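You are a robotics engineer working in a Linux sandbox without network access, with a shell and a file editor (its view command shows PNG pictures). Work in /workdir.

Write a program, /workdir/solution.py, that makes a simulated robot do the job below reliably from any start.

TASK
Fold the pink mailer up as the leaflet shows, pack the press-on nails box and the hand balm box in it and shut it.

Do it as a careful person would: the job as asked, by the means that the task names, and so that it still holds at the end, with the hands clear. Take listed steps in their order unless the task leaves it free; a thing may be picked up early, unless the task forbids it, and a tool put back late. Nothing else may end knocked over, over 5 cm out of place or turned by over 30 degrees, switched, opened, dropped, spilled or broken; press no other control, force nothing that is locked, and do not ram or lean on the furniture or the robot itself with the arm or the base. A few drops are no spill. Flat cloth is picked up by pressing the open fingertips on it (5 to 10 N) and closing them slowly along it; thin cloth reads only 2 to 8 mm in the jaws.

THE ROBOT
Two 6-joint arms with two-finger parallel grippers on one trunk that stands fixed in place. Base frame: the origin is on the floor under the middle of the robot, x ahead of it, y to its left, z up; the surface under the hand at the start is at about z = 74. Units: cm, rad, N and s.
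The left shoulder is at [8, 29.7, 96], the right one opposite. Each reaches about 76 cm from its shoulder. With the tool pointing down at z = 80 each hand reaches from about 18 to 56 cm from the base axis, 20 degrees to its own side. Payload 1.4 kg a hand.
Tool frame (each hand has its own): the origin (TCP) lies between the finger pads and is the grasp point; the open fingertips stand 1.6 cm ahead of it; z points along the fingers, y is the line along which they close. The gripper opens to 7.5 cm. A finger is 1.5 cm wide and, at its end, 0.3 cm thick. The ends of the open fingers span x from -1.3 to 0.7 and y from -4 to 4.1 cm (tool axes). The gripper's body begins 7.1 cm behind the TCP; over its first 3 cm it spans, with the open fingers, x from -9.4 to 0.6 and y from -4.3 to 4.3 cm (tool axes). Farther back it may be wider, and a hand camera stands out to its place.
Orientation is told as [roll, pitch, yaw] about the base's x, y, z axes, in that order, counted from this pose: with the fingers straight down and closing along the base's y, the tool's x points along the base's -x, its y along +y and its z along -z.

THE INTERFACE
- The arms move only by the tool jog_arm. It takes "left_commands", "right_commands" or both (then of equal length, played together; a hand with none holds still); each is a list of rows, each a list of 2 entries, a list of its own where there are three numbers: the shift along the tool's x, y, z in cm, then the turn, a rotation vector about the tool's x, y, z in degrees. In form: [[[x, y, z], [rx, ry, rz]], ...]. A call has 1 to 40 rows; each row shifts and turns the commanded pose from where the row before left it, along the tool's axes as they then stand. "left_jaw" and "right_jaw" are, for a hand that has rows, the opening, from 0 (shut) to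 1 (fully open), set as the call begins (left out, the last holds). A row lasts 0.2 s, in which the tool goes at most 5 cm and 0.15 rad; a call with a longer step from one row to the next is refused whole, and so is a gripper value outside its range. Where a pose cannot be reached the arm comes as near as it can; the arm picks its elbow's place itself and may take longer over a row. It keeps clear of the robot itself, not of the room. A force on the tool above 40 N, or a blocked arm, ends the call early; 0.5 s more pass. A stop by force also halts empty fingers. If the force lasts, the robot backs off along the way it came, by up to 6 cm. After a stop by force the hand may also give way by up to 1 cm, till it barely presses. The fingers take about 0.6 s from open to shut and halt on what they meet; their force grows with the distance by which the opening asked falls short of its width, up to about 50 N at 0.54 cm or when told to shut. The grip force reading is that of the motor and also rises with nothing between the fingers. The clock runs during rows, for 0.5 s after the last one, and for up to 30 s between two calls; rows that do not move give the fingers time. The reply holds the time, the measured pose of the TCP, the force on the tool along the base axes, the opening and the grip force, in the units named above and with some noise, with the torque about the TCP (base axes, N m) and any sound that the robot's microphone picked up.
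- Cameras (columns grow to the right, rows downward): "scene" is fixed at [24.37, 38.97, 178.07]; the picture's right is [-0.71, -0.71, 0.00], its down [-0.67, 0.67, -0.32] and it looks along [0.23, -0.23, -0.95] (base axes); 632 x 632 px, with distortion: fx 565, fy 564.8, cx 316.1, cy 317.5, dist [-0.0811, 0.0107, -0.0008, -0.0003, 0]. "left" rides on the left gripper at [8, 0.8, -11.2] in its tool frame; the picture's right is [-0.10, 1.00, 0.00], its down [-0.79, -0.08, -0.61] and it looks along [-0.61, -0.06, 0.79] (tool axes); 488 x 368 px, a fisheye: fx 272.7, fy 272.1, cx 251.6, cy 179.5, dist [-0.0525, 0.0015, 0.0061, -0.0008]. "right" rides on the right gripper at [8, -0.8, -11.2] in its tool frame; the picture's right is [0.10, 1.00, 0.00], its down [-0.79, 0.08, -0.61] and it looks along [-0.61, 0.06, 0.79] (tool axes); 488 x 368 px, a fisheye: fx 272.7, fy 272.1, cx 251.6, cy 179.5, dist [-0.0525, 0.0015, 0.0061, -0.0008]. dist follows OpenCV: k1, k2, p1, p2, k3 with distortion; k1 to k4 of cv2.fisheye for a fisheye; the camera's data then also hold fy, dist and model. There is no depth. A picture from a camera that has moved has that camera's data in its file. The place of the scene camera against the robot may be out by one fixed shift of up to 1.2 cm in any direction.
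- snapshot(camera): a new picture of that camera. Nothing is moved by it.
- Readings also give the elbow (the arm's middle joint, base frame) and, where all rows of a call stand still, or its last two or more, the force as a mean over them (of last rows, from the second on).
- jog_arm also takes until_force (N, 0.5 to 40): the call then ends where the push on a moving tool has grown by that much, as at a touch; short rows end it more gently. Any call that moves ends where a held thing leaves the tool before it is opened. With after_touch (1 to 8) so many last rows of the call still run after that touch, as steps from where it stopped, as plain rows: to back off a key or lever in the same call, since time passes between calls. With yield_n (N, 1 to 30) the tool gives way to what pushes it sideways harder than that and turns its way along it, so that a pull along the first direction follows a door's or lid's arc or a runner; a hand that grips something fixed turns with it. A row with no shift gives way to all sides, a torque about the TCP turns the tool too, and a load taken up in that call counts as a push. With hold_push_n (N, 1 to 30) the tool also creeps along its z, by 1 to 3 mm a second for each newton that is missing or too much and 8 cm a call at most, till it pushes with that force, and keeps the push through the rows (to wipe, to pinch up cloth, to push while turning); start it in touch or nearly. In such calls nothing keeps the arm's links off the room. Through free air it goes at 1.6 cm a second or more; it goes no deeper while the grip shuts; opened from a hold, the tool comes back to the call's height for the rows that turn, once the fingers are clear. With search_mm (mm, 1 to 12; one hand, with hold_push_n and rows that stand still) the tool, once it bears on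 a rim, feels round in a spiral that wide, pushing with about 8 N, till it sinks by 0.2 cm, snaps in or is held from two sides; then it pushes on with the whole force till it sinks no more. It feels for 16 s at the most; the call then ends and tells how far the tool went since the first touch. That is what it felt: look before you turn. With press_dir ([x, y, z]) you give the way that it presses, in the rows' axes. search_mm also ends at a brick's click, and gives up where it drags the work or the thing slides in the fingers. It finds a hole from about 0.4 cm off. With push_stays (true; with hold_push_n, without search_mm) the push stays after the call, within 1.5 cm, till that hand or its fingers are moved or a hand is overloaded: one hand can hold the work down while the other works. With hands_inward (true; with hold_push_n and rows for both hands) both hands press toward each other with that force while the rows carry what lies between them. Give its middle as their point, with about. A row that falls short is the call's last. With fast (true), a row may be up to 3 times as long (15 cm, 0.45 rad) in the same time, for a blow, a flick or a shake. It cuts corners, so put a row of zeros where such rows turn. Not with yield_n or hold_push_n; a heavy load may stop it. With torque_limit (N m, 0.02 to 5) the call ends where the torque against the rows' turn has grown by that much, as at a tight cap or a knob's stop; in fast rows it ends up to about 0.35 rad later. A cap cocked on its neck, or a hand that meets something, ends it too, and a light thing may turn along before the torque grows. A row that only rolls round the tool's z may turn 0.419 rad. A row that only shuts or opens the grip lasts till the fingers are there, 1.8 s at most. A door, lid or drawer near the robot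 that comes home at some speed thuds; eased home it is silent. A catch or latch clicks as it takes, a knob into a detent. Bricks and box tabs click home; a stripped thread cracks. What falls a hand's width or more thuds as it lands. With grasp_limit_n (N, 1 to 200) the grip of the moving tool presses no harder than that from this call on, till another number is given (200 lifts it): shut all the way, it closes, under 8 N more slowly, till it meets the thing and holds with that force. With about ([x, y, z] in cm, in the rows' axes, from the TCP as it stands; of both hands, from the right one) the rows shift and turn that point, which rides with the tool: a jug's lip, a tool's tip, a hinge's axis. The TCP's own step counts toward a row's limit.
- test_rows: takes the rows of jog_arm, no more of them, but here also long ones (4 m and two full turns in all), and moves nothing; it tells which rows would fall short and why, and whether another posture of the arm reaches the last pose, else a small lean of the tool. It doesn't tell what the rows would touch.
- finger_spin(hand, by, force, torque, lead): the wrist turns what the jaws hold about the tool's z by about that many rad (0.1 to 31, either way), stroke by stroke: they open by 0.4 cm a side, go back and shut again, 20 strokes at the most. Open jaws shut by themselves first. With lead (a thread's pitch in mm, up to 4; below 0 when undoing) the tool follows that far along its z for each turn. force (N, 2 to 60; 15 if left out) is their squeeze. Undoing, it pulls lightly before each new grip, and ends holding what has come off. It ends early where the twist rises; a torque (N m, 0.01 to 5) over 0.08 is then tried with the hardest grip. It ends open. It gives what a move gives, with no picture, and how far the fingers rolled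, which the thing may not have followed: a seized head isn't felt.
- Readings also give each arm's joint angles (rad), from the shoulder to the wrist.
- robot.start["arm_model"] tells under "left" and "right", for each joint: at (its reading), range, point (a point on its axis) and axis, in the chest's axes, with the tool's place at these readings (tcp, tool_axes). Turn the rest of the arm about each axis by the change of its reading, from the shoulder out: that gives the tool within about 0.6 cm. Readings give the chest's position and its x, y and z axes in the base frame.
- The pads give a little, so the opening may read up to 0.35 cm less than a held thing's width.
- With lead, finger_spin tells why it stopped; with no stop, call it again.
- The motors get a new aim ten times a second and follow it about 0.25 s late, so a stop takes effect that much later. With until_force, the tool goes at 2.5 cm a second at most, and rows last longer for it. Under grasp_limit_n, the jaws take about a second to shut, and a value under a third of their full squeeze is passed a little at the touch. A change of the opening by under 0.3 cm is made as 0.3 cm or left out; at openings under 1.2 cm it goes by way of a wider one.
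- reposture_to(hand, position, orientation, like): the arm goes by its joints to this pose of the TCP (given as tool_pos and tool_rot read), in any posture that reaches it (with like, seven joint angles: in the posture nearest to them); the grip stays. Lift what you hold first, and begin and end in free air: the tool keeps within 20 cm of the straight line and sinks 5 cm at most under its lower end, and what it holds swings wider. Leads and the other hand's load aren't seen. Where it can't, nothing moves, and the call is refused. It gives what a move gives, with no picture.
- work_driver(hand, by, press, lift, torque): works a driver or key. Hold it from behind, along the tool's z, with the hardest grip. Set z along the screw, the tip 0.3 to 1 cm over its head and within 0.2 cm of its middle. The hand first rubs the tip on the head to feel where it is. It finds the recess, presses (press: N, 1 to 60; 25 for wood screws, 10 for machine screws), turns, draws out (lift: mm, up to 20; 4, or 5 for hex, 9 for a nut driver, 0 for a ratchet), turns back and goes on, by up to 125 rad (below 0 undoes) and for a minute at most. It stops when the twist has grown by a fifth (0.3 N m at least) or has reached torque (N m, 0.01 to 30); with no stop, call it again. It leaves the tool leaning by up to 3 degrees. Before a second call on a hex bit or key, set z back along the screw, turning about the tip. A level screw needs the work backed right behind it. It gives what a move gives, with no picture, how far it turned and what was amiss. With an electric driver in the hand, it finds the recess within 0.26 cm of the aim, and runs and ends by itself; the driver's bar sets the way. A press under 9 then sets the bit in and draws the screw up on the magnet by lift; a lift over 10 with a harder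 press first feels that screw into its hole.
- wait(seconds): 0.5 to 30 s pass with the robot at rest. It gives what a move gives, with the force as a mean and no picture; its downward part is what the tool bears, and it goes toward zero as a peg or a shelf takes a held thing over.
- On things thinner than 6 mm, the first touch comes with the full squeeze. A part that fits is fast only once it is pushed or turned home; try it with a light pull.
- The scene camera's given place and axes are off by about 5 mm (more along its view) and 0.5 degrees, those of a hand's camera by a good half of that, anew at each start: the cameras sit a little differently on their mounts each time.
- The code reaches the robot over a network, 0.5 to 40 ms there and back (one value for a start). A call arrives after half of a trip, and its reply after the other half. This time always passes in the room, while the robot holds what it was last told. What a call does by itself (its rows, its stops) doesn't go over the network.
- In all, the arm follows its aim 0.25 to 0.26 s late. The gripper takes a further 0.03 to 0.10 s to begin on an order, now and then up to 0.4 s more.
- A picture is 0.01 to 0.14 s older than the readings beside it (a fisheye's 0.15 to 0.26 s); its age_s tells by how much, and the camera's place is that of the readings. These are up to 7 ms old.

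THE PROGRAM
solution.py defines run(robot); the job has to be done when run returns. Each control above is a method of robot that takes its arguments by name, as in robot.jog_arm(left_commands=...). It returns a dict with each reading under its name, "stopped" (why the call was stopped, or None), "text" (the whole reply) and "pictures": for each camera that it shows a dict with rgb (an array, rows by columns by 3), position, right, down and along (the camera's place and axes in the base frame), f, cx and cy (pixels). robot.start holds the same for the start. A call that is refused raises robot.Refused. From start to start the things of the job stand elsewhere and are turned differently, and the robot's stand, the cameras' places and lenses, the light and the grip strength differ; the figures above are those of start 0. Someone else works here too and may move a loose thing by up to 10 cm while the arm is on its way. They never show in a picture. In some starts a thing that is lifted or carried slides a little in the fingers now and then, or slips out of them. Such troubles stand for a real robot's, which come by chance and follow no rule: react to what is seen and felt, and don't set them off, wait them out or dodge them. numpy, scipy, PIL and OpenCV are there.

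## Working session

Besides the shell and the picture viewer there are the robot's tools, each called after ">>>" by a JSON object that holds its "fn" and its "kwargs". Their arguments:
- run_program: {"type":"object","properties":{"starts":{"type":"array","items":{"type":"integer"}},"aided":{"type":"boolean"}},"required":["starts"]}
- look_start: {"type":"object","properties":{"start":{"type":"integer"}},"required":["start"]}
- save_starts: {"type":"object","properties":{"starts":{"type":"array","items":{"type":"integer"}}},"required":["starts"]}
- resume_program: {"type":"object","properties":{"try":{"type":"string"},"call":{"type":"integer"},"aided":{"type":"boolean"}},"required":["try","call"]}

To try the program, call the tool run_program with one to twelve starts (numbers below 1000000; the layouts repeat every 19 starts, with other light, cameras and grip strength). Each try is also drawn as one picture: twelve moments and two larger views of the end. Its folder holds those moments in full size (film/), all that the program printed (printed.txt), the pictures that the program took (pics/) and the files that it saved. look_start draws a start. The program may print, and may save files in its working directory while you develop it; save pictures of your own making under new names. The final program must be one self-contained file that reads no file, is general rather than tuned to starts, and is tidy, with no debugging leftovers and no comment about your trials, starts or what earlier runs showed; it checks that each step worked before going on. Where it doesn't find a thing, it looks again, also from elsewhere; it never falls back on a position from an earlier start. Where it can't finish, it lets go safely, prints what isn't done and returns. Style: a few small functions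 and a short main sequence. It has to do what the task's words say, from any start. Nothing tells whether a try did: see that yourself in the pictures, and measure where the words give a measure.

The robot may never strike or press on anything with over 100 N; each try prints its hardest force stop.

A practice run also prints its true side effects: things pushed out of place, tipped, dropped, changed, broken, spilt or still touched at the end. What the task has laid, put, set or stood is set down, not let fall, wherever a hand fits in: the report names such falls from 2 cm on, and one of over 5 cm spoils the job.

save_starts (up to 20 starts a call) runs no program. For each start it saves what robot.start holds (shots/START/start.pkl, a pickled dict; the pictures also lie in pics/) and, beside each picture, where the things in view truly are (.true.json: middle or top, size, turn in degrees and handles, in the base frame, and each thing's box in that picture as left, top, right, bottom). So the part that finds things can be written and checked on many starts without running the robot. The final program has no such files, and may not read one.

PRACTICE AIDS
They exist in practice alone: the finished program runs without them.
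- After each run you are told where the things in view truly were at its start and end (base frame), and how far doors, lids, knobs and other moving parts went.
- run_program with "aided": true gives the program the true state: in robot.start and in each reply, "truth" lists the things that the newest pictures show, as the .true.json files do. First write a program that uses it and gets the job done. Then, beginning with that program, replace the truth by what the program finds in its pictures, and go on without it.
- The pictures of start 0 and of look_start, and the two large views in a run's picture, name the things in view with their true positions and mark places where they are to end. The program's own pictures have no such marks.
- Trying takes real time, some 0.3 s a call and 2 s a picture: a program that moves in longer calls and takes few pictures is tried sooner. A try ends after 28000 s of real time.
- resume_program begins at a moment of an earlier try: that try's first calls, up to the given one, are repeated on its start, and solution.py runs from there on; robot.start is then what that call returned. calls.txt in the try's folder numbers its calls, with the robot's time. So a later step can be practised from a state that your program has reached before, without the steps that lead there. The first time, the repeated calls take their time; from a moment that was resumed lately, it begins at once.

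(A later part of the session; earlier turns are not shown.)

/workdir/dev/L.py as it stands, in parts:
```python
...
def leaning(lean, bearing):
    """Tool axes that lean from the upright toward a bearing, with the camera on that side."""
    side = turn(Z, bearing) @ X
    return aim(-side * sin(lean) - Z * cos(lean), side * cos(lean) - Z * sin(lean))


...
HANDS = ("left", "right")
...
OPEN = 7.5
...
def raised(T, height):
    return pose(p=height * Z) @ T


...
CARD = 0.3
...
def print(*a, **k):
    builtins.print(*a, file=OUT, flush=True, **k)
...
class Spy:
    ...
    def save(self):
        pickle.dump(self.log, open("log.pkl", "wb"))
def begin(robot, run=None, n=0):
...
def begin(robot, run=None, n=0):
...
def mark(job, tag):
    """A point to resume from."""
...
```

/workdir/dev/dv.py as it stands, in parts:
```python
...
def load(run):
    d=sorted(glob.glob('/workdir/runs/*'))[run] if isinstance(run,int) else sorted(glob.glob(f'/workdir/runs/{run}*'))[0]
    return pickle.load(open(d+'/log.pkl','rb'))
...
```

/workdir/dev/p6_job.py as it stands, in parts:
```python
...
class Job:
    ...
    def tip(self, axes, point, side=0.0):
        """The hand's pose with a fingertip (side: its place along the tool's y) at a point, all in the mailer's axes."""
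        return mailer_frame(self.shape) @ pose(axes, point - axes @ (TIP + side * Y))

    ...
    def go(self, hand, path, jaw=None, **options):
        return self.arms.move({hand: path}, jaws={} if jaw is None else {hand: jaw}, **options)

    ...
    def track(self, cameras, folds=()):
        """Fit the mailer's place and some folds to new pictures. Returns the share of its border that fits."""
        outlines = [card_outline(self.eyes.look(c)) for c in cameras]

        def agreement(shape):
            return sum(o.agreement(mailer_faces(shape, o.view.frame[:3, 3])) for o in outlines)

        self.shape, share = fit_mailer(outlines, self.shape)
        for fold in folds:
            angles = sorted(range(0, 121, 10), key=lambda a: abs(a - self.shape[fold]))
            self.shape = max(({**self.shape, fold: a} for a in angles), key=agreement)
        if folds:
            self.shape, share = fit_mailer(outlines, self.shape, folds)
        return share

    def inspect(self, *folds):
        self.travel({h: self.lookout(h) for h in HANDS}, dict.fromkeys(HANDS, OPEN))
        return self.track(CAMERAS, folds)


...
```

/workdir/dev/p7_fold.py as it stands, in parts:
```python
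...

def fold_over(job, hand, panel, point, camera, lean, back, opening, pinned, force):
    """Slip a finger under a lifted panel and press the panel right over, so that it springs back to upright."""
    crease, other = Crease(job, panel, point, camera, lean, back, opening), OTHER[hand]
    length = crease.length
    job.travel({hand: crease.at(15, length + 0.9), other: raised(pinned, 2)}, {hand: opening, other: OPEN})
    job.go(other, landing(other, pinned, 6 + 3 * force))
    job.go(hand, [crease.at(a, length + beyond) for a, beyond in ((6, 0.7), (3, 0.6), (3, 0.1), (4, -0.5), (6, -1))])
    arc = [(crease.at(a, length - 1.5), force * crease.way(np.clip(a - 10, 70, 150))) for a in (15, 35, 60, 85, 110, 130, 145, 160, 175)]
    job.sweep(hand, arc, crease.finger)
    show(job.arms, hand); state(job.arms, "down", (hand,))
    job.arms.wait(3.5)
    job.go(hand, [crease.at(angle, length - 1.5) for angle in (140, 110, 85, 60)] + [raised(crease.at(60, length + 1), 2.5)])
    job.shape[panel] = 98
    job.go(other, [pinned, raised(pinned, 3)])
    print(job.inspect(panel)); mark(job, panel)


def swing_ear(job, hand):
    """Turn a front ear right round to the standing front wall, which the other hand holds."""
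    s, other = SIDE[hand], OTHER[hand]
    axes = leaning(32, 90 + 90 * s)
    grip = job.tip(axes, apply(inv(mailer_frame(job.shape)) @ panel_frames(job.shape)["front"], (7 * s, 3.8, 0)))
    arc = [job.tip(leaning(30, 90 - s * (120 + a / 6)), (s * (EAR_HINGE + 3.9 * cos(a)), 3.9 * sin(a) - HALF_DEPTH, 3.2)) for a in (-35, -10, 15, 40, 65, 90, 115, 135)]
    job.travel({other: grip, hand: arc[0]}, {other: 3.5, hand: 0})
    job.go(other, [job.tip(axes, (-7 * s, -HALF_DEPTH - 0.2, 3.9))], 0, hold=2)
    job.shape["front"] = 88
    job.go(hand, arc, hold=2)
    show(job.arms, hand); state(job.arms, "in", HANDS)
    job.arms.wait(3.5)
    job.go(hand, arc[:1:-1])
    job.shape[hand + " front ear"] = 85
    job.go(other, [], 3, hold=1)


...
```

```bash
cd /workdir/dev && cat p4_see.py p5_eyes.py aid.py dry.py chk.py dv.py ov.py e8.py e9.py mk.sh ../o.sh
```

```text
# ---------------------------------------------------------------- pictures

COLOURS = {"grey": (0.03, -0.05), "wood": (0.16, -0.29), "pink": (0.3, -0.01), "red": (0.9, 0.05),
           "purple": (0.25, 0.3), "green": (-0.25, -0.18), "teal": (-0.45, 0.05), "blue": (-0.3, 0.4)}
CELL = 0.4
GRID = np.stack(np.meshgrid(np.arange(-10, 100, CELL), np.arange(-70, 80, CELL), 0), -1)[:, :, 0]


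def cells(points):
    return (np.asarray(points)[..., :2] - GRID[0, 0, :2]) / CELL


def best_match(evidence, outlines_at, yaws):
    """Slide and turn a figure over a map of evidence. Returns the share of it that is borne out, its x, y and yaw."""
    found = []
    for yaw in yaws:
        outlines = [outline[:, :2] / CELL for outline in outlines_at(yaw)]
        low, high = np.vstack(outlines).min(0), np.vstack(outlines).max(0)
        figure = np.zeros((high - low + 2).astype(int)[::-1], np.float32)
        for outline in outlines:
            cv2.fillPoly(figure, [np.round(outline - low).astype(np.int32)], 1)
        _, score, _, corner = cv2.minMaxLoc(cv2.matchTemplate(evidence, figure / figure.sum(), cv2.TM_CCORR))
        found.append((score, *((corner - low) * CELL + GRID[0, 0, :2]), yaw))
    return max(found)


def colour_masks(rgb):
    """Sort the pixels by hue (log red and log blue over green), allowing for the camera's colour cast."""
    level = np.log(cv2.GaussianBlur(rgb.astype(np.float32), (0, 0), 0.7) + 8)
    hue = level[..., [0, 2]] - level[..., [1]]
    lit, known = rgb.max(2) > 45, np.array(list(COLOURS.values()), np.float32)
    for _ in range(2):
        label = np.argmin([((hue - c) ** 2).sum(2) for c in known], 0)
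        casts = [np.median(hue[lit & (label == k)] - known[k], 0) for k in range(3) if (lit & (label == k)).sum() > 2000]
        hue = hue - np.sum(casts, 0) / 3
    return {name: np.where(lit, label, 0) == k for k, name in enumerate(COLOURS)}


def opened(mask, size):
    return cv2.morphologyEx(mask.astype(np.uint8), cv2.MORPH_OPEN, np.ones((size, size), np.uint8)) > 0


def distance_to(mask):
    return cv2.distanceTransform((~mask).astype(np.uint8), cv2.DIST_L2, cv2.DIST_MASK_PRECISE)


def sample(image, pixels):
    return map_coordinates(image, [pixels[..., 1], pixels[..., 0]], output=float, order=1, mode="nearest")


def largest(mask):
    _, labels, stats, _ = cv2.connectedComponentsWithStats(mask.astype(np.uint8))
    return labels == 1 + np.argmax(np.r_[stats[1:, cv2.CC_STAT_AREA], 0])


def camera_frame(picture):
    axes = np.array([picture[k] for k in ("right", "down", "along")]).T
    return pose(Rotation.from_matrix(axes).as_matrix(), picture["position"])


class View:
    """One picture, its colours and its camera."""

    def __init__(self, picture):
        self.picture = picture
        self.frame = camera_frame(picture)
        self.masks = colour_masks(picture["rgb"])

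    def pixels(self, points, frame=None):
        p, k = self.picture, self.picture["dist"]
        x, y, z = np.moveaxis(apply(inv(self.frame if frame is None else frame), points), -1, 0)
        r = np.hypot(x, y) + 1e-9
        t = np.arctan2(r, z) if p["model"] == "fisheye" else r / z
        scale = t * np.polyval([*(k if p["model"] == "fisheye" else k[:2])[::-1], 1], np.minimum(t * t, 2.5)) / r
        return np.stack([x * scale * p["f"] + p["cx"], y * scale * p["fy"] + p["cy"]], -1)

    def from_above(self, image, z=TABLE):
        """The image laid out over the cells of GRID, as if all that it shows were at height z."""
        pixels = self.pixels(GRID + z * Z).astype(np.float32)
        return cv2.remap(image.astype(np.float32), pixels, None, cv2.INTER_LINEAR)

    def draw(self, faces, frame=None):
        image = np.zeros(self.picture["rgb"].shape[:2], np.uint8)
        for face in faces:
            cv2.fillPoly(image, [np.round(self.pixels(face, frame) * 8).astype(np.int32)], 1, shift=3)
        return image > 0


class Outline:
    """The border of one colour in a view, as a signed distance, and where nothing hides that border."""

    def __init__(self, view, inside, outside):
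        self.view, self.inside = view, opened(inside, 3)
        hidden = np.pad(opened(~self.inside & ~opened(outside, 3), 5)[1:-1, 1:-1], 1, constant_values=True)
        self.outside = ~self.inside & ~hidden
        self.distance = cv2.GaussianBlur(np.minimum(distance_to(self.inside), 99) - np.minimum(distance_to(self.outside), 99), (0, 0), 1)
        self.clear = distance_to(hidden)

    def visible_border(self, faces, frame):
        pixels = self.view.pixels(np.vstack(faces), frame)
        drawn = ~opened(~self.view.draw(faces, frame), 5)
        return (sample(distance_to(~drawn), pixels) < 2) & (sample(self.clear, pixels) > 3)

    def agreement(self, faces):
        drawn = self.view.draw(faces)
        return int((drawn & self.inside).sum()) - int((drawn & self.outside).sum())


def card_outline(view):
    return Outline(view, view.masks["pink"], view.masks["wood"])


def fit(outlines, scene_of, spread):
    """Fit numbers (each zero, give or take its spread) so that scene_of(numbers), a list of (faces, camera frame),
    lies on the outlines. Returns the numbers and how far each border point still misses, in pixels."""
    def misses(numbers):
        return np.concatenate([sample(o.distance, o.view.pixels(np.vstack(faces)[pick], frame))
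                               for o, pick, (faces, frame) in zip(outlines, picks, scene_of(numbers))])

    spread, z = np.asarray(spread, float), np.zeros(len(spread))
    for tolerance in (12, 6, 3, 1.5, 1.5):
        picks = [o.visible_border(*seen) for o, seen in zip(outlines, scene_of(z * spread))]
        z = least_squares(lambda z: np.r_[soften(misses(z * spread), tolerance), 3 * z], z, max_nfev=8).x
    return z * spread, np.abs(misses(z * spread))


def soften(misses, tolerance):
    return np.sign(misses) * tolerance * np.sqrt(np.log1p((misses / tolerance) ** 2))


def nudged(T, numbers):
    """T turned about its own origin by three numbers and shifted by three more."""
    return pose(turn(numbers[:3]) @ T[:3, :3], T[:3, 3] + numbers[3:6])


def fingertip_shift(view, tool):
    """How far a hand's camera sits from its given place (tool axes), judged by the open fingertips."""
    tips, seen = np.array([[0.6, -3.98, 1.6], [0.6, 3.98, 1.6]]), []
    for x, y in view.pixels(apply(tool, tips)).astype(int):
        patch = cv2.GaussianBlur(view.picture["rgb"][y - 25:y + 35, x - 35:x + 35, 0], (0, 0), 0.8)
        patch = cv2.resize(patch, None, fx=4, fy=4, interpolation=cv2.INTER_CUBIC)
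        rows, columns = np.nonzero(largest(opened(patch <= np.percentile(patch, [5, 60]) @ [0.6, 0.4], 9)))
        seen.append([x - 35 + (columns[rows < rows.min() + 8].mean() - 1.5) / 4, y - 25 + (rows.min() - 1.5) / 4])
    return least_squares(lambda shift: (view.pixels(apply(tool, tips - shift)) - seen).ravel(), np.zeros(3)).x


class Eyes:
    """The three cameras, with what has been learnt about their true places."""

    def __init__(self, robot, arms):
        self.robot, self.arms = robot, arms
        self.mount = {h: inv(arms.read_pose(h)) @ camera_frame(robot.start["pictures"][h]) for h in HANDS}
        self.shift = {h: np.zeros(3) for h in HANDS}
        self.scene_error = np.zeros(6)

    def raw(self, camera):
        return View(self.robot.snapshot(camera=camera)["pictures"][camera])

    def look(self, camera):
        view = self.raw(camera)
        if camera == "scene":
            view.frame = nudged(view.frame, self.scene_error)
        else:
            q = inverse(camera, view.frame @ inv(self.mount[camera])) + self.arms.offset[camera]
            view.frame = forward(camera, q) @ pose(p=self.shift[camera]) @ self.mount[camera]
        return view

    def sightings(self, hand, views, shape):
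        """For each usable view of the flat blank: the joint readings and the hand's true pose."""
        tools = [view.frame @ inv(self.mount[hand]) for view in views]
        self.shift[hand] = np.clip(np.median(list(map(fingertip_shift, views, tools)), 0), -0.7, 0.7)
        mount, found = pose(p=self.shift[hand]) @ self.mount[hand], []
        for view, tool in zip(views, tools):
            faces = mailer_faces(shape, view.frame[:3, 3])
            error, misses = fit([card_outline(view)], lambda e: [(faces, nudged(tool, e) @ mount)], [4, 4, 4, 1.5, 1.5, 1])
            if (misses < 1.5).sum() > max(80, 0.7 * len(misses)):
                found.append((inverse(hand, tool), nudged(tool, error)))
        return found

    def calibrate(self, views, shape):
        """Learn the joint offsets and the scene camera's error from the flat blank. False if it was not seen well."""
        seen = {hand: self.sightings(hand, views[hand], shape) for hand in views}
        if any(len(seen[hand]) < len(views[hand]) for hand in views):
            return False

        def errors(numbers):
            moved = mailer_frame(changed(shape, PLACE, numbers[:3])) @ inv(mailer_frame(shape))
            parts = [numbers[:3]]
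            for hand, offset in zip(seen, numbers[3:].reshape(-1, 6)):
                parts.append(offset / [0.7, 1.2, 1.5, 3, 1.5, 4])
                for q, tool in seen[hand]:
                    miss = inv(forward(hand, q + offset)) @ moved @ tool
                    parts += [turn_vector(miss[:3, :3]) / 0.3, miss[:3, 3] / 0.1]
            return np.concatenate(parts)

        numbers = least_squares(errors, np.zeros(3 + 6 * len(seen))).x
        self.arms.set_offsets(dict(zip(seen, numbers[3:].reshape(-1, 6))))
        shape.update(changed(shape, PLACE, numbers[:3]))
        view = self.raw("scene")
        faces = mailer_faces(shape, view.frame[:3, 3])
        self.scene_error = fit([card_outline(view)], lambda e: [(faces, nudged(view.frame, e))], [0.5] * 3 + [0.8] * 3)[0]
        return True

import builtins, pickle, copy, sys, traceback
OUT = open("out.txt", "w") if "robot_dev" not in sys.modules else sys.stdout
def print(*a, **k):
    builtins.print(*a, file=OUT, flush=True, **k)
np.set_printoptions(precision=2, suppress=True, linewidth=200)
SHORT = {"front wall": "F", "back wall": "B", "right outer wall": "Ro", "left outer wall": "Lo", "right wall top": "Rt", "left wall top": "Lt",
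         "right inner wall": "Ri", "left inner wall": "Li", "right front ear": "RF", "left front ear": "LF", "right back ear": "RB", "left back ear": "LB",
         "lid": "lid", "left lid wing": "Lw", "right lid wing": "Rw", "tuck flap": "T"}
def truth(r):
    ang, M, info = {}, None, None
    for t in r.get("truth") or []:
        if t["name"] == "pink mailer":
            M = flat_pose(*t["centre"][:2], t["yaw"]); info = (t["centre"], t["yaw"], t["tilt"])
        elif "now" in t:
            ang[SHORT[t["name"][12:]]] = t["now"]
    return M, ang, info
class Spy:
    """Logs every call with its reply."""
    def __init__(self, robot):
        self._robot, self.log, self.start, self.Refused, self.arms, self.tag, self.extra = robot, [], robot.start, robot.Refused, None, "", None
    def __getattr__(self, name):
        def call(**kw):
            f = sys._getframe(1); names = []
            while f and f.f_code.co_name != "run":
                names.append(f.f_code.co_name); f = f.f_back
            r = getattr(self._robot, name)(**kw)
            a = self.arms
            st = copy.deepcopy({k: v for k, v in vars(a).items() if k not in ("robot", "reply", "heard")}) if a else None
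            self.log.append(dict(tag=self.tag or ">".join([n for n in names[::-1] if n[0] != "<"][:3]), name=name, r=r, arms=st, extra=copy.deepcopy(self.extra()) if self.extra else None))
            if r.get("stopped") or "out of reach" in r.get("text", ""):
                print("!! call", len(self.log), r.get("stopped"), [(k, r[k]) for k in r if "reach" in k])
            for k in r:
                if "sound" in k or "hear" in k: print("   sound at call", len(self.log), r[k])
            return r
        return call
    def save(self):
        pickle.dump(self.log, open("log.pkl", "wb"))
def begin(robot, run=None, n=0):
    spy = Spy(robot)
    if run:
        old = pickle.load(open(f"/workdir/runs/{run}/log.pkl", "rb"))[:n]
        spy.start = [e["r"] for e in old if "left_tool_pos" in e["r"]][-1]
        spy.log = [dict(e, r={k: v for k, v in e["r"].items() if k != "pictures"}) for e in old]
    spy.arms = g = Arms(spy)
    if run: vars(g).update(copy.deepcopy(old[-1]["arms"]))
    return g
def state(g, tag, cams=("scene",)):
    A = {}; M = I = None
    g.robot.tag = tag
    for c in cams:
        m, ang, info = truth(g.robot.snapshot(camera=c)); A.update(ang)
        if m is not None: M, I = m, info
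    g.robot.tag = ""
    print("##", len(g.robot.log), f"t={g.reply['time_s']}", tag, I, " ".join(f"{k}={A[k]:.0f}" for k in SHORT.values() if k in A and abs(A[k]) > 0.6), "| -", ",".join(k for k in SHORT.values() if k not in A))
    return M, A
def show(g, s, tag=""):
    M, C = g.where(s), g.goal[s]
    print("  ", len(g.robot.log), tag, s[0], "goal", C[:3, 3].round(1), "err", (M[:3, 3] - C[:3, 3]).round(2), "dq", (inverse(s, M) - inverse(s, C)).round(1), "F", g.reply[s + "_ft_force"], "w", g.opening(s))
def begin(robot, run=None, n=0):
    spy = Spy(robot)
    if run:
        old = pickle.load(open(f"/workdir/runs/{run}/log.pkl", "rb"))
        spy.start = pickle.load(open(f"/workdir/runs/{run}/start.pkl", "rb"))
    pickle.dump(spy.start, open("start.pkl", "wb"))
    job = Job(spy); spy.arms = job.arms
    spy.extra = lambda: ({k: v for k, v in vars(job).items() if k not in ("arms", "eyes")}, {k: v for k, v in vars(job.eyes).items() if k not in ("arms", "robot")})
    if run:
        spy.log = [dict(e, r={k: v for k, v in e["r"].items() if k != "pictures"}) for e in old[:n]]
        job.arms.reply = [e["r"] for e in old[:n] if "left_tool_pos" in e["r"]][-1]
        vars(job.arms).update(copy.deepcopy(old[n - 1]["arms"]))
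        vars(job).update(old[n - 1]["extra"][0]); vars(job.eyes).update(old[n - 1]["extra"][1])
    return job
def mark(job, tag):
    """A point to resume from."""
    spy = job.arms.robot
    spy.log[-1]["extra"] = copy.deepcopy(spy.extra()); spy.log[-1]["arms"] = copy.deepcopy({k: v for k, v in vars(job.arms).items() if k not in ("robot", "reply", "heard")})
    A = {}; I = None
    for e in spy.log[::-1]:
        if e["name"] != "snapshot":
            if A: break
            continue
        _, ang, info = truth(e["r"]); A = {**ang, **A}; I = I or info
    print("@@", len(spy.log), f"t={job.arms.reply['time_s']}", tag, "| est", " ".join(f"{k}={v:.1f}" for k, v in job.shape.items() if abs(v) > 0.01), "| true", I, " ".join(f"{k}={A[k]:.0f}" for k in SHORT.values() if k in A and abs(A[k]) > 0.6))
NAME={"F":"front","B":"back","lid":"lid","T":"tuck"}
for c_,s_ in (("L","left"),("R","right")):
    NAME.update({c_+"o":s_+" outer",c_+"t":s_+" rim",c_+"i":s_+" inner",c_+"F":s_+" front ear",c_+"B":s_+" back ear",c_+"w":s_+" wing"})
def felt(g, h, tip=TIP):
    q = inverse(h, g.where(h))
    tau = np.radians(inverse(h, g.sent[h]) - inverse(h, g.read_pose(h)) - JOINT_LAG * g.drive[h] + JOINT_SAG) * JOINT_STIFFNESS
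    J = np.array([(apply(forward(h, q + dq), tip) - apply(forward(h, q - dq), tip)) / np.radians(200) for dq in np.eye(6)])
    wgt = 1 / (JOINT_LAG * JOINT_STIFFNESS)
    return np.linalg.lstsq(J * wgt[:, None], tau * wgt, rcond=None)[0]
def probe(job, h, c, panel, tag=""):
    g = job.arms; W = g.where(h); f = c.finger * [1, g.opening(h) / 2 / abs(c.finger[1]), 1]
    _, A, I = truth(g.robot.snapshot(camera=h))
    print("  ", len(g.robot.log), h[0], panel, tag, "out", (apply(inv(c.frame) @ W, f) + Z * CARD / 2)[1:], "in", (apply(inv(c.frame) @ W, f * [1, -1, 1]) + Z * CARD / 2)[1:], "F", (c.frame[:3, :3].T @ felt(g, h, f)).round(0)[1:],
          "w", g.opening(h), g.reply[h + "_finger_force"], [v for k, v in A.items() if NAME[k] == panel], I and I[0][:2])
TRACE = True
def trace(job, h, tip=TIP, tag=""):
    if not TRACE: return
    g = job.arms; _, A, I = truth(g.robot.snapshot(camera=h)); old = getattr(g.robot, "_last", None) if "_last" in vars(g.robot) else {}
    print("    .", len(g.robot.log), h[0], apply(inv(mailer_frame(job.shape)) @ g.where(h), tip).round(1), tag, " ".join(f"{k}={v:.0f}" for k, v in A.items() if abs(v - old.get(k, 0)) > 1.5), I and (*I[0], *I[1:]) if I and I != old.get("I") else "")
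    g.robot._last = {**old, **{k: v for k, v in A.items() if abs(v - old.get(k, 0)) > 1.5}, "I": I or old.get("I")}
"""Kinematic dry run: job = dry(spot, folds); call steps; prints per move: joint room, hand-hand gap, table/plate clearance, card hits."""
import robot_dev, sys
import S
from S import *
from scipy.spatial import cKDTree
def hand_points(hand, w):
    P, tag = [], []
    for b in np.arange(0, 8.8, 0.5):
        x0 = np.interp(b, [0, 5, 6.5], [-.55, -5.3, -9.4]); th = np.interp(b, [0, 7.3], [.3, 2.85])
        for x in np.linspace(x0, .6, int((.6 - x0) / .5) + 2):
            for s in (-1, 1):
                for t in np.linspace(0, th, int(th / .6) + 2):
                    P.append((x, s * (w / 2 + t), 1.6 - b)); tag.append("tip" if b < 1.1 else "fing")
    for x in np.arange(-9.4, .7, 1):
        for y in np.linspace(-4.3, 4.3, 9):
            for z in (-7.1, -8.1, -9.1, -10.1): P.append((x, y, z)); tag.append("body")
    for a in range(0, 360, 20):
        for z in np.arange(-10, -20.1, -1): P.append((-4.4 + 3.1 * cos(a), 3.1 * sin(a), z)); tag.append("motor")
        for e in range(-75, 76, 25): P.append((8 + 1.9 * cos(a) * cos(e), -.8 * SIDE[hand] + 1.9 * sin(a) * cos(e), -11.6 + 1.9 * sin(e))); tag.append("cam")
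    for t in np.linspace(0, 1, 16): P.append((-1.5 + 9.5 * t, 0, -13 + 1.4 * t)); tag.append("cam")
    return np.array(P), np.array(tag)
def card_hits(P, tag, shape, margin=0.0):
    out = {}
    for n, F in panel_frames(shape).items():
        if n is None: continue
        Q = apply(inv(F), P); o = np.array(PANELS[n][2], np.float32)
        near = np.nonzero((abs(Q[:, 2]) < 0.27) & (Q[:, 0] > o[:, 0].min() - margin) & (Q[:, 0] < o[:, 0].max() + margin) & (Q[:, 1] > o[:, 1].min() - margin) & (Q[:, 1] < o[:, 1].max() + margin) & ((tag != "tip") | (P[:, 2] > TABLE + 1)))[0]
        if abs(F[2, 2]) > .99 and F[2, 3] < TABLE + .5: continue
        for i in near:
            d = cv2.pointPolygonTest(o, (float(Q[i, 0]), float(Q[i, 1])), True)
            if d > -margin: out[n + ":" + tag[i]] = max(out.get(n + ":" + tag[i], -9), d)
    return out
class Fake:
    Refused = ValueError
    def __init__(self):
        self.start = pickle.load(open("/workdir/shots/8/start.pkl", "rb")); self.r = dict(self.start); self.t = 0; self.log = []; self.verbose = True; self.worst = {}
        self.T = {h: pose(Rotation.from_euler("xyz", self.r[h + "_tool_rot"]).as_matrix() @ DOWN, self.r[h + "_tool_pos"]) for h in HANDS}; self.w = dict.fromkeys(HANDS, 7.5); self.trace = []
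    def reply(self):
        r = dict(self.r, time_s=round(self.t, 1), stopped=None, text="")
        for h, T in self.T.items():
            r[h + "_tool_pos"], r[h + "_tool_rot"], r[h + "_gripper_width"] = T[:3, 3], Rotation.from_matrix(T[:3, :3] @ DOWN).as_euler("xyz"), max(self.w[h], .25)
        return r
    def wait(self, seconds): self.t += seconds; return self.reply()
    def reposture_to(self, hand, position, orientation):
        self.T[hand] = pose(Rotation.from_euler("xyz", orientation).as_matrix() @ DOWN, position); self.t += 1.5; return self.reply()
    def jog_arm(self, **kw):
        n = max(len(kw.get(h + "_commands", [])) for h in HANDS); self.t += .2 * n + .5
        for h in HANDS:
            if h + "_jaw" in kw:
                assert h + "_commands" in kw and 0 <= kw[h + "_jaw"] <= 1
                self.w[h] = 5.5 if kw.get("grasp_limit_n") == 7.9 else 7.5 * kw[h + "_jaw"]
        H = {h: hand_points(h, self.w[h]) for h in HANDS}; m = {}; hits = {}
        def low(k, v): m[k] = min(m.get(k, 99), v)
        for k in range(n):
            P = {}
            for h in HANDS:
                if h + "_commands" in kw:
                    p, r = kw[h + "_commands"][k]; assert norm(p) <= 5 and norm(r) <= 8.59
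                    self.T[h] = self.T[h] @ pose(turn(r), p)
                P[h] = apply(self.T[h], H[h][0]); tag = H[h][1]
                if h + "_commands" in kw:
                    low("table", P[h][(tag != "tip") & (tag != "fing"), 2].min() - TABLE)
                    low("plate", np.maximum(P[h][:, 0] - 15, P[h][:, 2] - 84.5).min())
                for key, d in card_hits(P[h], tag, self.job.shape, .4).items():
                    key = h[0].upper() + ">" + key; hits[key] = max(hits.get(key, (-9, 0)), (round(d, 1), k))
            low("hands", cKDTree(P["left"][::2]).query(P["right"][::2])[0].min())
            self.trace.append((dict(self.T), dict(self.w), dict(self.job.shape)))
        m.update(self.room); self.room.clear()
        f = sys._getframe(1); names = []
        while f:
            if f.f_code.co_name not in ("move", "go", "<module>"): names.append(f"{f.f_code.co_name}:{f.f_lineno - f.f_code.co_firstlineno}")
            f = f.f_back
        lim = dict(table=1, plate=1.8, hands=2.2); names = [x for x in names[::-1] if not x.startswith(("run:", "check:", "<"))]
        where = ">".join(names[-3:] if names and names[-1].startswith("travel") else names[-2:]).replace(">travel:5", "T"); self.seen[where] = self.seen.get(where, 0) + (where != getattr(self, "last", 0)); self.last = where
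        rec = REPORT.setdefault((where, self.seen[where]), {"#": len(self.trace)})
        for k, v in m.items():
            if v < lim.get(k, 4) and (k == "table") == self.nominal: rec[k] = min(rec.get(k, (99,)), (round(v, 1), self.name))
        for k, v in hits.items():
            if self.nominal and (self.verbose or not k.endswith("tip")) and not (k.endswith("fing") and k[:-4] + "tip" in hits and not self.verbose): rec[k] = max(rec.get(k, (-9,)), (v[0], self.name + str(v[1])))
        return self.reply()
def dry(spot, verbose=True, **folds):
    R = Fake(); job = R.job = Job(R); R.verbose = verbose; R.room = {}
    job.shape.update(zip(PLACE, spot)); job.shape.update({k.replace("_", " "): v for k, v in folds.items()})
    old = job.arms.command
    def command(h, T):
        q = inverse(h, T); room = np.minimum(q - JOINT_LOW, JOINT_HIGH - q); k = f"{h[0]}J{room.argmin() + 1}"
        R.room[k] = min(R.room.get(k, 99), room.min() - 10 * norm((forward(h, q) - T)[:3, 3])); return old(h, T)
    job.arms.command = command
    job.track = lambda *a, **k: 1.0
    S.trace = S.mark = S.show = S.probe = lambda *a, **k: 0
    S.state = lambda *a, **k: (None, {})
    for h, s in SIDE.items(): job.arms.reposture(h, job.tip(aim((-.3 * s, .3, -1), (s, -1, 0)), (12 * s, 0, 10)))
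    R.seen, R.nominal, R.name = {}, False, ""
    return job
def draw(items, eyes=((-60, 0, 20), (0, -60, 12), (0.1, 0, 60)), path="/workdir/v/a.png", scale=8, size=(400, 300), centre=(0, 3, 6)):
    """items: list of (T dict, w dict, shape); orthographic views from base-frame directions."""
    rows = []
    for T, w, shape in items:
        ims = []
        for e in eyes:
            f = unit(e); r = unit(np.cross(Z, f)); u = np.cross(f, r); c = apply(mailer_frame(shape), centre)
            px = lambda P: np.round(np.c_[(P - c) @ r * scale + size[0] / 2, size[1] / 2 - (P - c) @ u * scale]).astype(np.int32)
            im = np.full((size[1], size[0], 3), 255, np.uint8)
            for h in T:
                for x, y in px(apply(T[h], hand_points(h, w[h])[0])): cv2.circle(im, (int(x), int(y)), 1, (220, 160, 100) if h == "left" else (120, 200, 120), -1)
            for n, F in panel_frames(shape).items():
                if n: cv2.polylines(im, [px(apply(F, EDGES[n]))], True, (120, 0, 220), 1, cv2.LINE_AA)
            ims.append(im)
        rows.append(np.hstack(ims))
    cv2.imwrite(path, np.vstack(rows))

REPORT = {}
SPOTS = dict(a=(35.5, 8, -87), b=(34.4, 22, -94), c=(37, 16, -82))
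def check(program, verbose=False, spots="abc", **folds):
    real, loud = S.pushing, S.print; S.print = lambda *a, **k: None
    for name in spots:
        for nominal in (False, True):
            S.pushing = (lambda h, T, *a: T) if nominal else real
            job = dry(SPOTS[name], verbose, **folds); job.arms.robot.nominal, job.arms.robot.name = nominal, name; job.arms.robot.save = lambda: 0
            program(job)
    S.pushing, S.print = real, loud
    for (where, k), rec in REPORT.items():
        if len(rec) > 1: print(f"#{rec.pop('#')} {where}({k})", " ".join(f"{key}={v[0]}{v[1]}" for key, v in rec.items()))
    print("time", round(job.arms.robot.t)); REPORT.clear()
    return job
from dry import *
job=check(S.steps, "v" in sys.argv, **getattr(S,"FOLDS",{}))
n=[int(a) for a in sys.argv[1:] if a.isdigit()]
if n: draw([job.arms.robot.trace[k-1] for k in n])
import robot_dev
from L import *
import glob, time, json
def load(run):
    d=sorted(glob.glob('/workdir/runs/*'))[run] if isinstance(run,int) else sorted(glob.glob(f'/workdir/runs/{run}*'))[0]
    return pickle.load(open(d+'/log.pkl','rb'))
NAME={"F":"front","B":"back","lid":"lid","T":"tuck"}
for c,s in (("L","left"),("R","right")):
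    NAME.update({c+"o":s+" outer",c+"t":s+" rim",c+"i":s+" inner",c+"F":s+" front ear",c+"B":s+" back ear",c+"w":s+" wing"})
LONG={"pink mailer "+k:NAME[v] for k,v in SHORT.items()}
def true_shape(things_lists, shape=None):
    sh=dict(shape or FLAT); piv={}; c=None
    for T in things_lists:
        for t in T or []:
            if t['name']=='pink mailer': c=t; sh.update(x=t['centre'][0],y=t['centre'][1],yaw=t['yaw'])
            elif 'now' in t: sh[LONG[t['name']]]=t['now']; piv[LONG[t['name']]]=t
    if 'x' not in sh: return sh
    use=[n for n in piv if 'ear' not in n and 'wing' not in n]
    def res(p):
        f=panel_frames(dict(sh,x=p[0],y=p[1],yaw=p[2]))
        return np.concatenate([f[n][:2,3]-piv[n]['pivot'][:2] for n in use]+[[p[0]-sh['x'],p[1]-sh['y'],(p[2]-sh['yaw'])*0.1]])
    p=least_squares(res,[sh['x'],sh['y'],sh['yaw']]).x
    return dict(sh,x=p[0],y=p[1],yaw=p[2])
def overlay(view,faces,frame=None,col=(255,0,0),im=None,k=1):
    if im is None: im=cv2.resize(view.picture['rgb'][:,:,::-1],None,fx=k,fy=k,interpolation=cv2.INTER_CUBIC)
    for f in faces: cv2.polylines(im,[np.round(((view.pixels(f,frame)+.5)*k-.5)*8).astype(np.int32)],True,col,1,cv2.LINE_AA,3)
    return im
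def grid(ims,cols,path='/workdir/v/a.png'):
    ims=list(ims); h,w=ims[0].shape[:2]; ims=[cv2.resize(i,(w,h)) for i in ims]
    while len(ims)%cols: ims.append(ims[0]*0)
    cv2.imwrite(path,np.vstack([np.hstack(ims[i:i+cols]) for i in range(0,len(ims),cols)]))
def nudge(p): return pose(turn(p[:3]),p[3:6])
def rpose(r,h): return pose(Rotation.from_euler("xyz", r[h + "_tool_rot"]).as_matrix() @ DOWN, r[h + "_tool_pos"])
def logged_view(e):
    c=list(e['r']['pictures'])[0]; v=View(e['r']['pictures'][c]); J,E=e['extra']
    if c=='scene': v.frame=nudged(v.frame,E['scene_error'])
    else: v.frame=forward(c,inverse(c,v.frame@inv(E['mount'][c]))+e['arms']['offset'][c])@pose(p=E['shift'][c])@E['mount'][c]
    return c,v
def replay_job(L, calls):
    """A job whose eyes show logged pictures."""
    job=Job.__new__(Job); vars(job).update(copy.deepcopy(L[calls[0]-1]['extra'][0])); V=dict(logged_view(L[i-1]) for i in calls)
    job.eyes=type('E',(),{'look':staticmethod(lambda c:V[c])})(); return job,V
"""ov.py RUN cols scale idx... : logged pictures with the estimated model (blue) and hand tips (green)"""
from dv import *
L=load(sys.argv[1]); cols=int(sys.argv[2]); k=float(sys.argv[3]); ims=[]
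def logged_view(e):
    c=list(e['r']['pictures'])[0]; v=View(e['r']['pictures'][c]); J,E=e['extra']
    if c=='scene': v.frame=nudged(v.frame,E['scene_error'])
    else: v.frame=forward(c,inverse(c,v.frame@inv(E['mount'][c]))+e['arms']['offset'][c])@pose(p=E['shift'][c])@E['mount'][c]
    return c,v
for a in sys.argv[4:]:
    i=int(a.rstrip('n'))-1; e=L[i]; c,v=logged_view(e)
    nxt=[x for x in L[i:] if x['name']!='snapshot']
    sh=(nxt[0] if nxt else e)['extra'][0]['shape']
    im=overlay(v,[] if a.endswith('n') else mailer_faces(sh,v.frame[:3,3]),k=2 if c=='scene' else 1)
    if c=='scene':
        x,y=(v.pixels(apply(mailer_frame(sh),(0,4,2)))*2).astype(int); x=np.clip(x,244,im.shape[1]-244); y=np.clip(y,184,im.shape[0]-184); im=im[y-184:y+184,x-244:x+244].copy()
    cv2.putText(im,f"{i+1} {c}",(5,18),0,.6,(0,255,255),2); ims.append(cv2.resize(im,(int(488*k),int(368*k)),interpolation=cv2.INTER_AREA))
grid(ims,cols)


def steps(job):
    crease_all(job)


def run(robot):
    job = begin(robot)
    try:
        set_out_blank(job)
        steps(job)
    finally:
        job.arms.robot.save()


FOLDS = dict(front=16, left_back_ear=16, right_back_ear=16, left_inner=14, right_inner=14)
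def steps(job):
    fold_over(job, "left", "front", (-2.8, -11.4), -X, 30, 8, OPEN, job.tip(leaning(37, 0), (7.7, 5, CARD)), 4.5)
    if job.shape["front"] > 85:
        for hand in HANDS:
            swing_ear(job, hand)
            print(job.inspect("front", hand + " front ear")); mark(job, "ear")


def run(robot):
    job = begin(robot, "032_start0", 87)
    try:
        steps(job)
    finally:
        job.arms.robot.save()
#!/bin/bash
# usage: mk.sh eN.py  -> solution.py = parts + aid + experiment ; L.py = parts + aid
cd /workdir/dev; cat p[0-9]*.py aid.py > L.py; cat L.py $@ > ../solution.py; cp ../solution.py S.py
#!/bin/bash
for f in runs/$1*/out.txt; do echo "== $f"; sed -e 's/left /l/g; s/right /r/g; s/front ear/FE/g; s/back ear/BE/g; s/  */ /g; s/, 74\.[12]\]/]/; s/hand out of reach, approached as far as the arm can//' $f | grep -vE "${2:-^$}" | cut -c1-${3:-220}; done
```

```bash
cd /workdir && ls runs | tail -20 && ./o.sh 034 | head -60; cat shots/0/*scene*.true.json | head -c 3000
```

```text
021_start10
021_start8
022_start8
023_start8
024_start8
025_start8
026_start8
027_start10
027_start8
028_start10
028_start8
029_start10
029_start8
030_start10
031_start0
031_start10
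032_start0
032_start10
033_start0
034_start0
== runs/034_start0/out.txt
 . 92 l [ -3. -10.1 1.2] lead=[0. 0. 0.] miss=[ 0.4 -0.2 -0.1] F=29 RB=15 Ri=13 (35.4, 17.3, 74.2, -83.0, 0)
 . 94 l [-3. -9.2 2.4] lead=[ 0.3 -0.1 -0. ] miss=[ 0. -0.1 0. ] F=44 
 . 96 l [-2.9 -7.3 3.8] lead=[ 0.3 -0.2 -0. ] miss=[-0.6 -0.1 -0.1] F=68 
 . 98 l [-2.8 -6. 4.2] lead=[-0.1 -0.3 -0.1] miss=[-0.2 -0.1 0.2] F=82 LB=19 
 . 100 l [-2.9 -4.9 4.1] lead=[-0.3 -0.4 0. ] miss=[0.6 0. 0.1] F=97 
 . 102 l [-2.9 -3.3 3.5] lead=[ 0.2 -0.4 0.1] miss=[ 0.2 -0. -0. ] F=124 (35.4, 17.3, 74.2, -84.0, 0)
 . 104 l [-2.8 -2.6 3. ] lead=[ 0.3 -0.4 0.1] miss=[ 0.4 0. -0.2] F=136 RF=-3 LF=-3 (35.4, 17.3, 74.1, -84.0, 0)
 . 106 l [-2.8 -2.4 2.6] lead=[ 0.6 -0.4 -0.1] miss=[ 0.7 0.1 -0.8] F=143 RF=-15 LF=-15 
 . 108 l [-2.7 -2.2 2.3] lead=[ 1. -0.3 -0.6] miss=[ 0.5 0.1 -0.5] F=147 RF=-28 LF=-28 
 . 110 l [-2.7 -1.9 1.7] lead=[ 1.4 -0.2 -1. ] miss=[ 0.5 0.1 -1.1] F=158 LF=-64 RF=-64 
 . 112 l [-2.7 -1.7 1.3] lead=[ 1.7 -0.1 -1.5] miss=[ 0.3 0.1 -0.7] F=162 LF=-79 RF=-79 
 112 l goal [39.4 20.9 75.3] err [-3.16 -0.25 1.72] dq [-1. -4.2 -0.8 12. -4.5 2.5] F [-10.5, 6.1, 30.8] w 7.5
## 113 t=130.4 down ([35.4, 17.3], -84.0, 0) F=162 Rt=1 Ri=13 RF=-79 LF=-79 RB=15 LB=19 | - Li,lid,Lw,T
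0.8702983138780804
@@ 120 t=140.4 front | est front=115.2 linner=12.0 lBE=12.0 rinner=12.0 rBE=12.0 x=34.6 y=17.2 yaw=-83.7 | true ([35.4, 17.3], -83.0, 0) F=94 Rt=1 Ri=13 Li=18 RF=-43 LF=-43 RB=15 LB=19
!! call 121 stopped in row 7 (lhand): the force on the tool passed its limit at 42 N (the readings are from after the stop); the commanded pose is now the measured one []
 123 l goal [30.7 23.3 78.8] err [0.13 0.03 0.24] dq [ 0.1 -0.6 -0.1 0.4 0.2 -0.2] F [2.7, 1.4, -0.5] w 0.0
## 125 t=147.4 in ([37.2, 13.3, 74.7], -106.0, 4) F=93 B=1 Lo=1 Rt=1 Ri=13 Li=18 RF=-39 LF=-24 RB=15 LB=19 | - lid,Lw,Rw,T
0.7090909090909091
@@ 132 t=156.6 ear | est front=83.0 linner=12.0 lFE=-7.4 lBE=12.0 rinner=12.0 rBE=12.0 x=32.7 y=12.6 yaw=-102.5 | true ([33.3, 12.9, 74.3], -103.0, 1) F=86 B=1 Lo=1 Rt=1 Ri=13 Li=18 RF=-39 LF=-24 RB=15 Rw=2
!! call 133 None [('r', "row 5 (row 5: the arm would meet the robot's body; short by 1.0 cm and 0.0 rad)")]
!! call 135 None [('r', "row 1 (row 1: the arm would meet the robot's body; short by 1.6 cm and 0.017 rad)")]
 135 r goal [22. 1.9 81.5] err [0. 0. 0.] dq [0. 0. 0. 0. 0. 0.] F [-0.9, -0.4, 0.7] w 0.0
## 137 t=162.2 in ([33.2, 12.8, 74.4], -102.0, 1) F=85 B=1 Lo=1 Rt=1 Ri=13 Li=18 RF=-39 LF=-24 RB=15 LB=19 | - lid,Lw,Rw,T
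!! call 139 None [('r', "row 1 (row 1: the arm would meet the robot's body; short by 2.5 cm and 0.14 rad)")]
0.7159090909090909
@@ 144 t=170.4 ear | est front=79.7 linner=12.0 lFE=-7.4 lBE=12.0 rinner=12.0 rFE=65.6 rBE=12.0 x=30.1 y=13.4 yaw=-98.3 | true ([30.7, 13.5, 74.3], -98.0, 1) F=83 Lo=1 Rt=1 Ri=13 Li=18 RF=-39 LF=-24 RB=15 LB=19 Lw=1cat: 'shots/0/*scene*.true.json': No such file or directory
```

```bash
cd /workdir && ls shots/0 shots/0/pics start0/pics; ls runs/034_start0 runs/034_start0/pics | head -60; python3 - <<'E'
import json,glob
f=glob.glob('/workdir/shots/0/pics/*scene*true.json')[0]
for t in (json.load(open(f)) if isinstance(json.load(open(f)),list) else json.load(open(f)).get('things',json.load(open(f)))): print(t)
E
```

```text
shots/0:
pics
start.pkl

shots/0/pics:
000_left.json
000_left.png
000_left.true.json
000_right.json
000_right.png
000_right.true.json
000_scene.json
000_scene.png
000_scene.true.json

start0/pics:
000_left.json
000_left.png
000_right.json
000_right.png
000_scene.json
000_scene.png
runs/034_start0:
calls.txt
film
film.png
log.pkl
out.txt
pics
printed.txt
solution.py
start.pkl

runs/034_start0/pics:
106_right.json
106_right.png
112_left.json
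112_left.png
114_left.json
114_left.png
116_left.json
116_left.png
118_left.json
118_left.png
120_left.json
120_left.png
122_left.json
122_left.png
124_left.json
124_left.png
126_left.json
126_left.png
128_left.json
128_left.png
131_left.json
131_left.png
133_left.json
133_left.png
134_left.json
134_left.png
140_scene.json
140_scene.png
141_left.json
141_left.png
142_right.json
142_right.png
146_left.json
146_left.png
147_right.json
147_right.png
153_scene.json
153_scene.png
154_left.json
154_left.png
155_right.json
155_right.png
159_left.json
159_left.png
160_right.json
160_right.png
166_scene.json
166_scene.png
{'name': 'pink mailer', 'centre': [34.7, 26.0, 74.1], 'size': [18.6, 11.3, 0.3], 'yaw': -59.0, 'tilt': 0, 'foot_top_z': [74.0, 74.3], 'box': [280, 380, 357, 472]}
{'name': 'press-on nails box', 'centre': [57.0, -14.2, 75.6], 'size': [9.5, 5.2, 1.7], 'yaw': 16.0, 'tilt': 0, 'foot_top_z': [74.8, 76.5], 'box': [358, 179, 411, 222]}
{'name': 'pink mailer inside', 'top': [35.0, 26.2, 74.3], 'size': [14.2, 8.6], 'yaw': -59.0}
{'name': 'hand balm box', 'centre': [54.5, -5.2, 75.6], 'size': [10.0, 4.0, 1.7], 'yaw': 16.0, 'tilt': 0, 'foot_top_z': [74.8, 76.5], 'box': [336, 215, 390, 256]}
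{'name': 'guest towel', 'centre': [28.6, -39.0, 76.1], 'corners': [[23.8, -32.6, 76.4], [21.4, -46.2, 75.6], [36.5, -49.0, 74.6], [39.0, -34.4, 74.8]], 'top_z': 80.5, 'own_corners': [[24.2, -34.2, 74.3], [30.2, -40.5, 74.6], [36.5, -49.0, 74.6], [33.8, -28.4, 74.5]], 'lies_open': 0.35, 'box': [508, 165, 610, 249]}
{'name': 'pink mailer front wall', 'centre': [27.3, 21.7, 74.1], 'moves': 'turns', 'axis': [-0.51, 0.86, 0.0], 'pivot': [29.8, 23.1, 74.1], 'now': 0.0, 'shut_open': [90.0, 0.0], 'box': [341, 405, 383, 480]}
{'name': 'pink mailer back wall', 'centre': [42.1, 30.4, 74.1], 'moves': 'turns', 'axis': [0.51, -0.86, 0.0], 'pivot': [39.5, 28.9, 74.1], 'now': -0.0, 'shut_open': [90.0, 0.0], 'box': [249, 358, 295, 455]}
{'name': 'pink mailer right outer wall', 'centre': [40.9, 15.5, 74.1], 'moves': 'turns', 'axis': [-0.86, -0.51, 0.0], 'pivot': [39.4, 18.0, 74.1], 'now': -0.0, 'shut_open': [90.0, 0.0]}
{'name': 'pink mailer right front ear', 'centre': [33.3, 11.8, 74.1], 'handles': [[34.6, 10.4, 74.1]], 'moves': 'turns', 'axis': [-0.86, -0.51, 0.0], 'pivot': [31.8, 13.9, 74.1], 'now': -0.0, 'shut_open': [90.0, 0.0], 'box': [384, 353, 393, 362]}
{'name': 'pink mailer right back ear', 'centre': [47.8, 20.4, 74.1], 'handles': [[48.4, 18.5, 74.1]], 'moves': 'turns', 'axis': [-0.86, -0.51, 0.0], 'pivot': [46.7, 22.7, 74.1], 'now': 0.0, 'shut_open': [90.0, 0.0]}
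{'name': 'pink mailer left outer wall', 'centre': [28.4, 36.6, 74.1], 'moves': 'turns', 'axis': [0.86, 0.51, 0.0], 'pivot': [29.9, 34.0, 74.1], 'now': -0.0, 'shut_open': [90.0, 0.0], 'box': [271, 457, 341, 506]}
{'name': 'pink mailer right wall top', 'centre': [42.6, 12.7, 74.1], 'moves': 'turns', 'axis': [-0.86, -0.51, 0.0], 'pivot': [42.4, 13.0, 74.1], 'now': 0.0, 'shut_open': [90.0, 0.0]}
{'name': 'pink mailer left front ear', 'centre': [21.6, 31.6, 74.1], 'handles': [[20.9, 33.5, 74.1]], 'moves': 'turns', 'axis': [0.86, 0.51, 0.0], 'pivot': [22.7, 29.4, 74.1], 'now': -0.0, 'shut_open': [90.0, 0.0], 'box': [336, 472, 372, 506]}
{'name': 'pink mailer left back ear', 'centre': [36.1, 40.2, 74.1], 'handles': [[34.7, 41.7, 74.1]], 'moves': 'turns', 'axis': [0.86, 0.51, 0.0], 'pivot': [37.5, 38.1, 74.1], 'now': 0.0, 'shut_open': [90.0, 0.0], 'box': [248, 446, 279, 482]}
{'name': 'pink mailer left wall top', 'centre': [26.8, 39.3, 74.1], 'moves': 'turns', 'axis': [0.86, 0.51, 0.0], 'pivot': [27.0, 39.0, 74.1], 'now': 0.0, 'shut_open': [90.0, 0.0], 'box': [272, 489, 331, 508]}
{'name': 'pink mailer right inner wall', 'centre': [44.2, 10.0, 74.1], 'handles': [[45.2, 8.2, 74.1]], 'moves': 'turns', 'axis': [-0.86, -0.51, 0.0], 'pivot': [42.7, 12.4, 74.1], 'now': 0.0, 'shut_open': [90.0, 0.0], 'box': [353, 310, 375, 339]}
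```

View /workdir/start0/pics/000_scene.png

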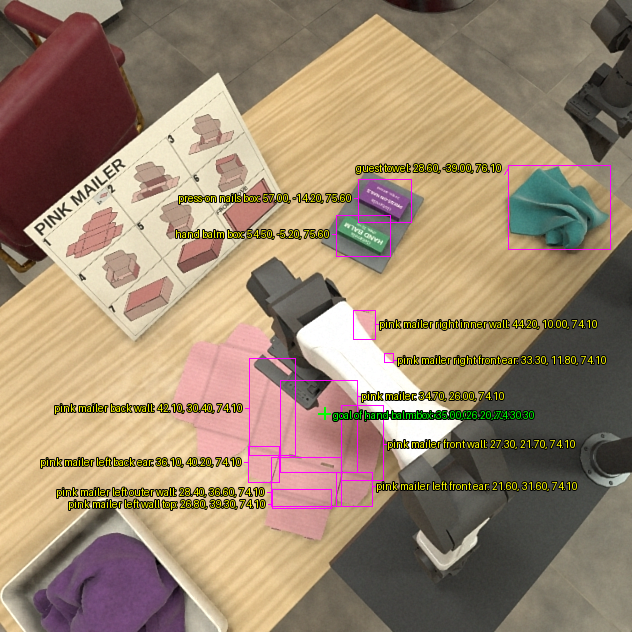

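```bash
cd /workdir/dev && python3 - <<'E'
import re
p=open('p7_fold.py').read()
p=p.replace("def fold_over(job, hand, panel, point, camera, lean, back, opening, pinned, force):","def fold_over(job, hand, panel, point, camera, lean, back, opening, pinned, force, limit):")
p=p.replace("for a in (15, 35, 60, 85, 110, 130, 145, 160, 175)]","for a in (15, *np.linspace(35, limit, 6), limit)]")
p=p.replace("""    job.shape[panel] = 98
    job.go(other, [pinned, raised(pinned, 3)])
    print(job.inspect(panel)); mark(job, panel)
""","""    job.shape[panel] = 0.65 * limit - 15
    job.go(other, [pinned, raised(pinned, 3)])
""")
p=p.replace("for a in (-35, -10, 15, 40, 65, 90, 115, 135)]","for a in (-70, -40, -10, 15, 40, 65, 90, 115, 135)]")
p=p.replace("job.go(hand, arc[:1:-1])","job.go(hand, arc[:2:-1])")
open('p7_fold.py','w').write(p)
p=open('p6_job.py').read()
p=p.replace("range(0, 121, 10)","range(-50, 131, 10)")
open('p6_job.py','w').write(p)
E
cat > e9.py <<'E'


FOLDS = dict(front=16, left_back_ear=16, right_back_ear=16, left_inner=14, right_inner=14)
def steps(job):
    fold_over(job, "left", "front", (-2.8, -11.4), -X, 30, 8, OPEN, job.tip(leaning(37, 0), (7.7, 5, CARD)), 4.5, 160)
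    job.shape.update({h + " front ear": -25 for h in HANDS})
    print(job.inspect("front", "left front ear", "right front ear")); mark(job, "front")
    if job.shape["front"] > 78:
        for hand in HANDS:
            swing_ear(job, hand)
            print(job.inspect("front", hand + " front ear")); mark(job, "ear")


def run(robot):
    job = begin(robot, "032_start0", 87)
    try:
        steps(job)
    finally:
        job.arms.robot.save()
E
./mk.sh e9.py && python3 chk.py v
```

```text
#18 steps:1>fold_over:5(1) R>right back ear:fing=0.3b7
#23 steps:1>fold_over:6(1) L>front:tip=1.0c4 L>front:fing=0.9c4 R>right back ear:fing=0.3b4
#25 fold_over:8>sweep:5(1) L>front:tip=1.9b0 L>front:fing=0.2a0 R>right back ear:fing=0.3b0
#42 steps:1>fold_over:11(1) R>right back ear:fing=0.3b5
#46 steps:1>fold_over:13(1) R>right back ear:fing=0.3b0
#65 steps:6>swing_ear:7(1) R>front:tip=2.3b2 R>front:fing=1.2b2 R>right front ear:fing=-0.0b2
#76 steps:6>swing_ear:9(1) R>front:tip=2.3b10 R>front:fing=1.2b10 R>right front ear:fing=-0.1b10 L>left front ear:tip=1.6c1 L>left front ear:fing=0.3a1
#82 steps:6>swing_ear:12(1) R>front:tip=2.3b5 R>front:fing=1.2b5 R>right front ear:fing=-0.1b5
#103 steps:6>swing_ear:7(2) L>front:tip=2.3b2 L>front:fing=1.1c2 L>left front ear:fing=-0.1a2
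#114 steps:6>swing_ear:9(2) L>front:tip=2.3b10 L>front:fing=1.1c10 L>left front ear:fing=-0.1a10 R>right front ear:tip=0.8c1 R>right front ear:fing=-0.1a1 R>front:fing=-0.4c10
#120 steps:6>swing_ear:12(2) L>front:tip=2.3b5 L>front:fing=1.1c5 L>left front ear:fing=-0.1a5 R>front:fing=-0.4c0
time 52
```

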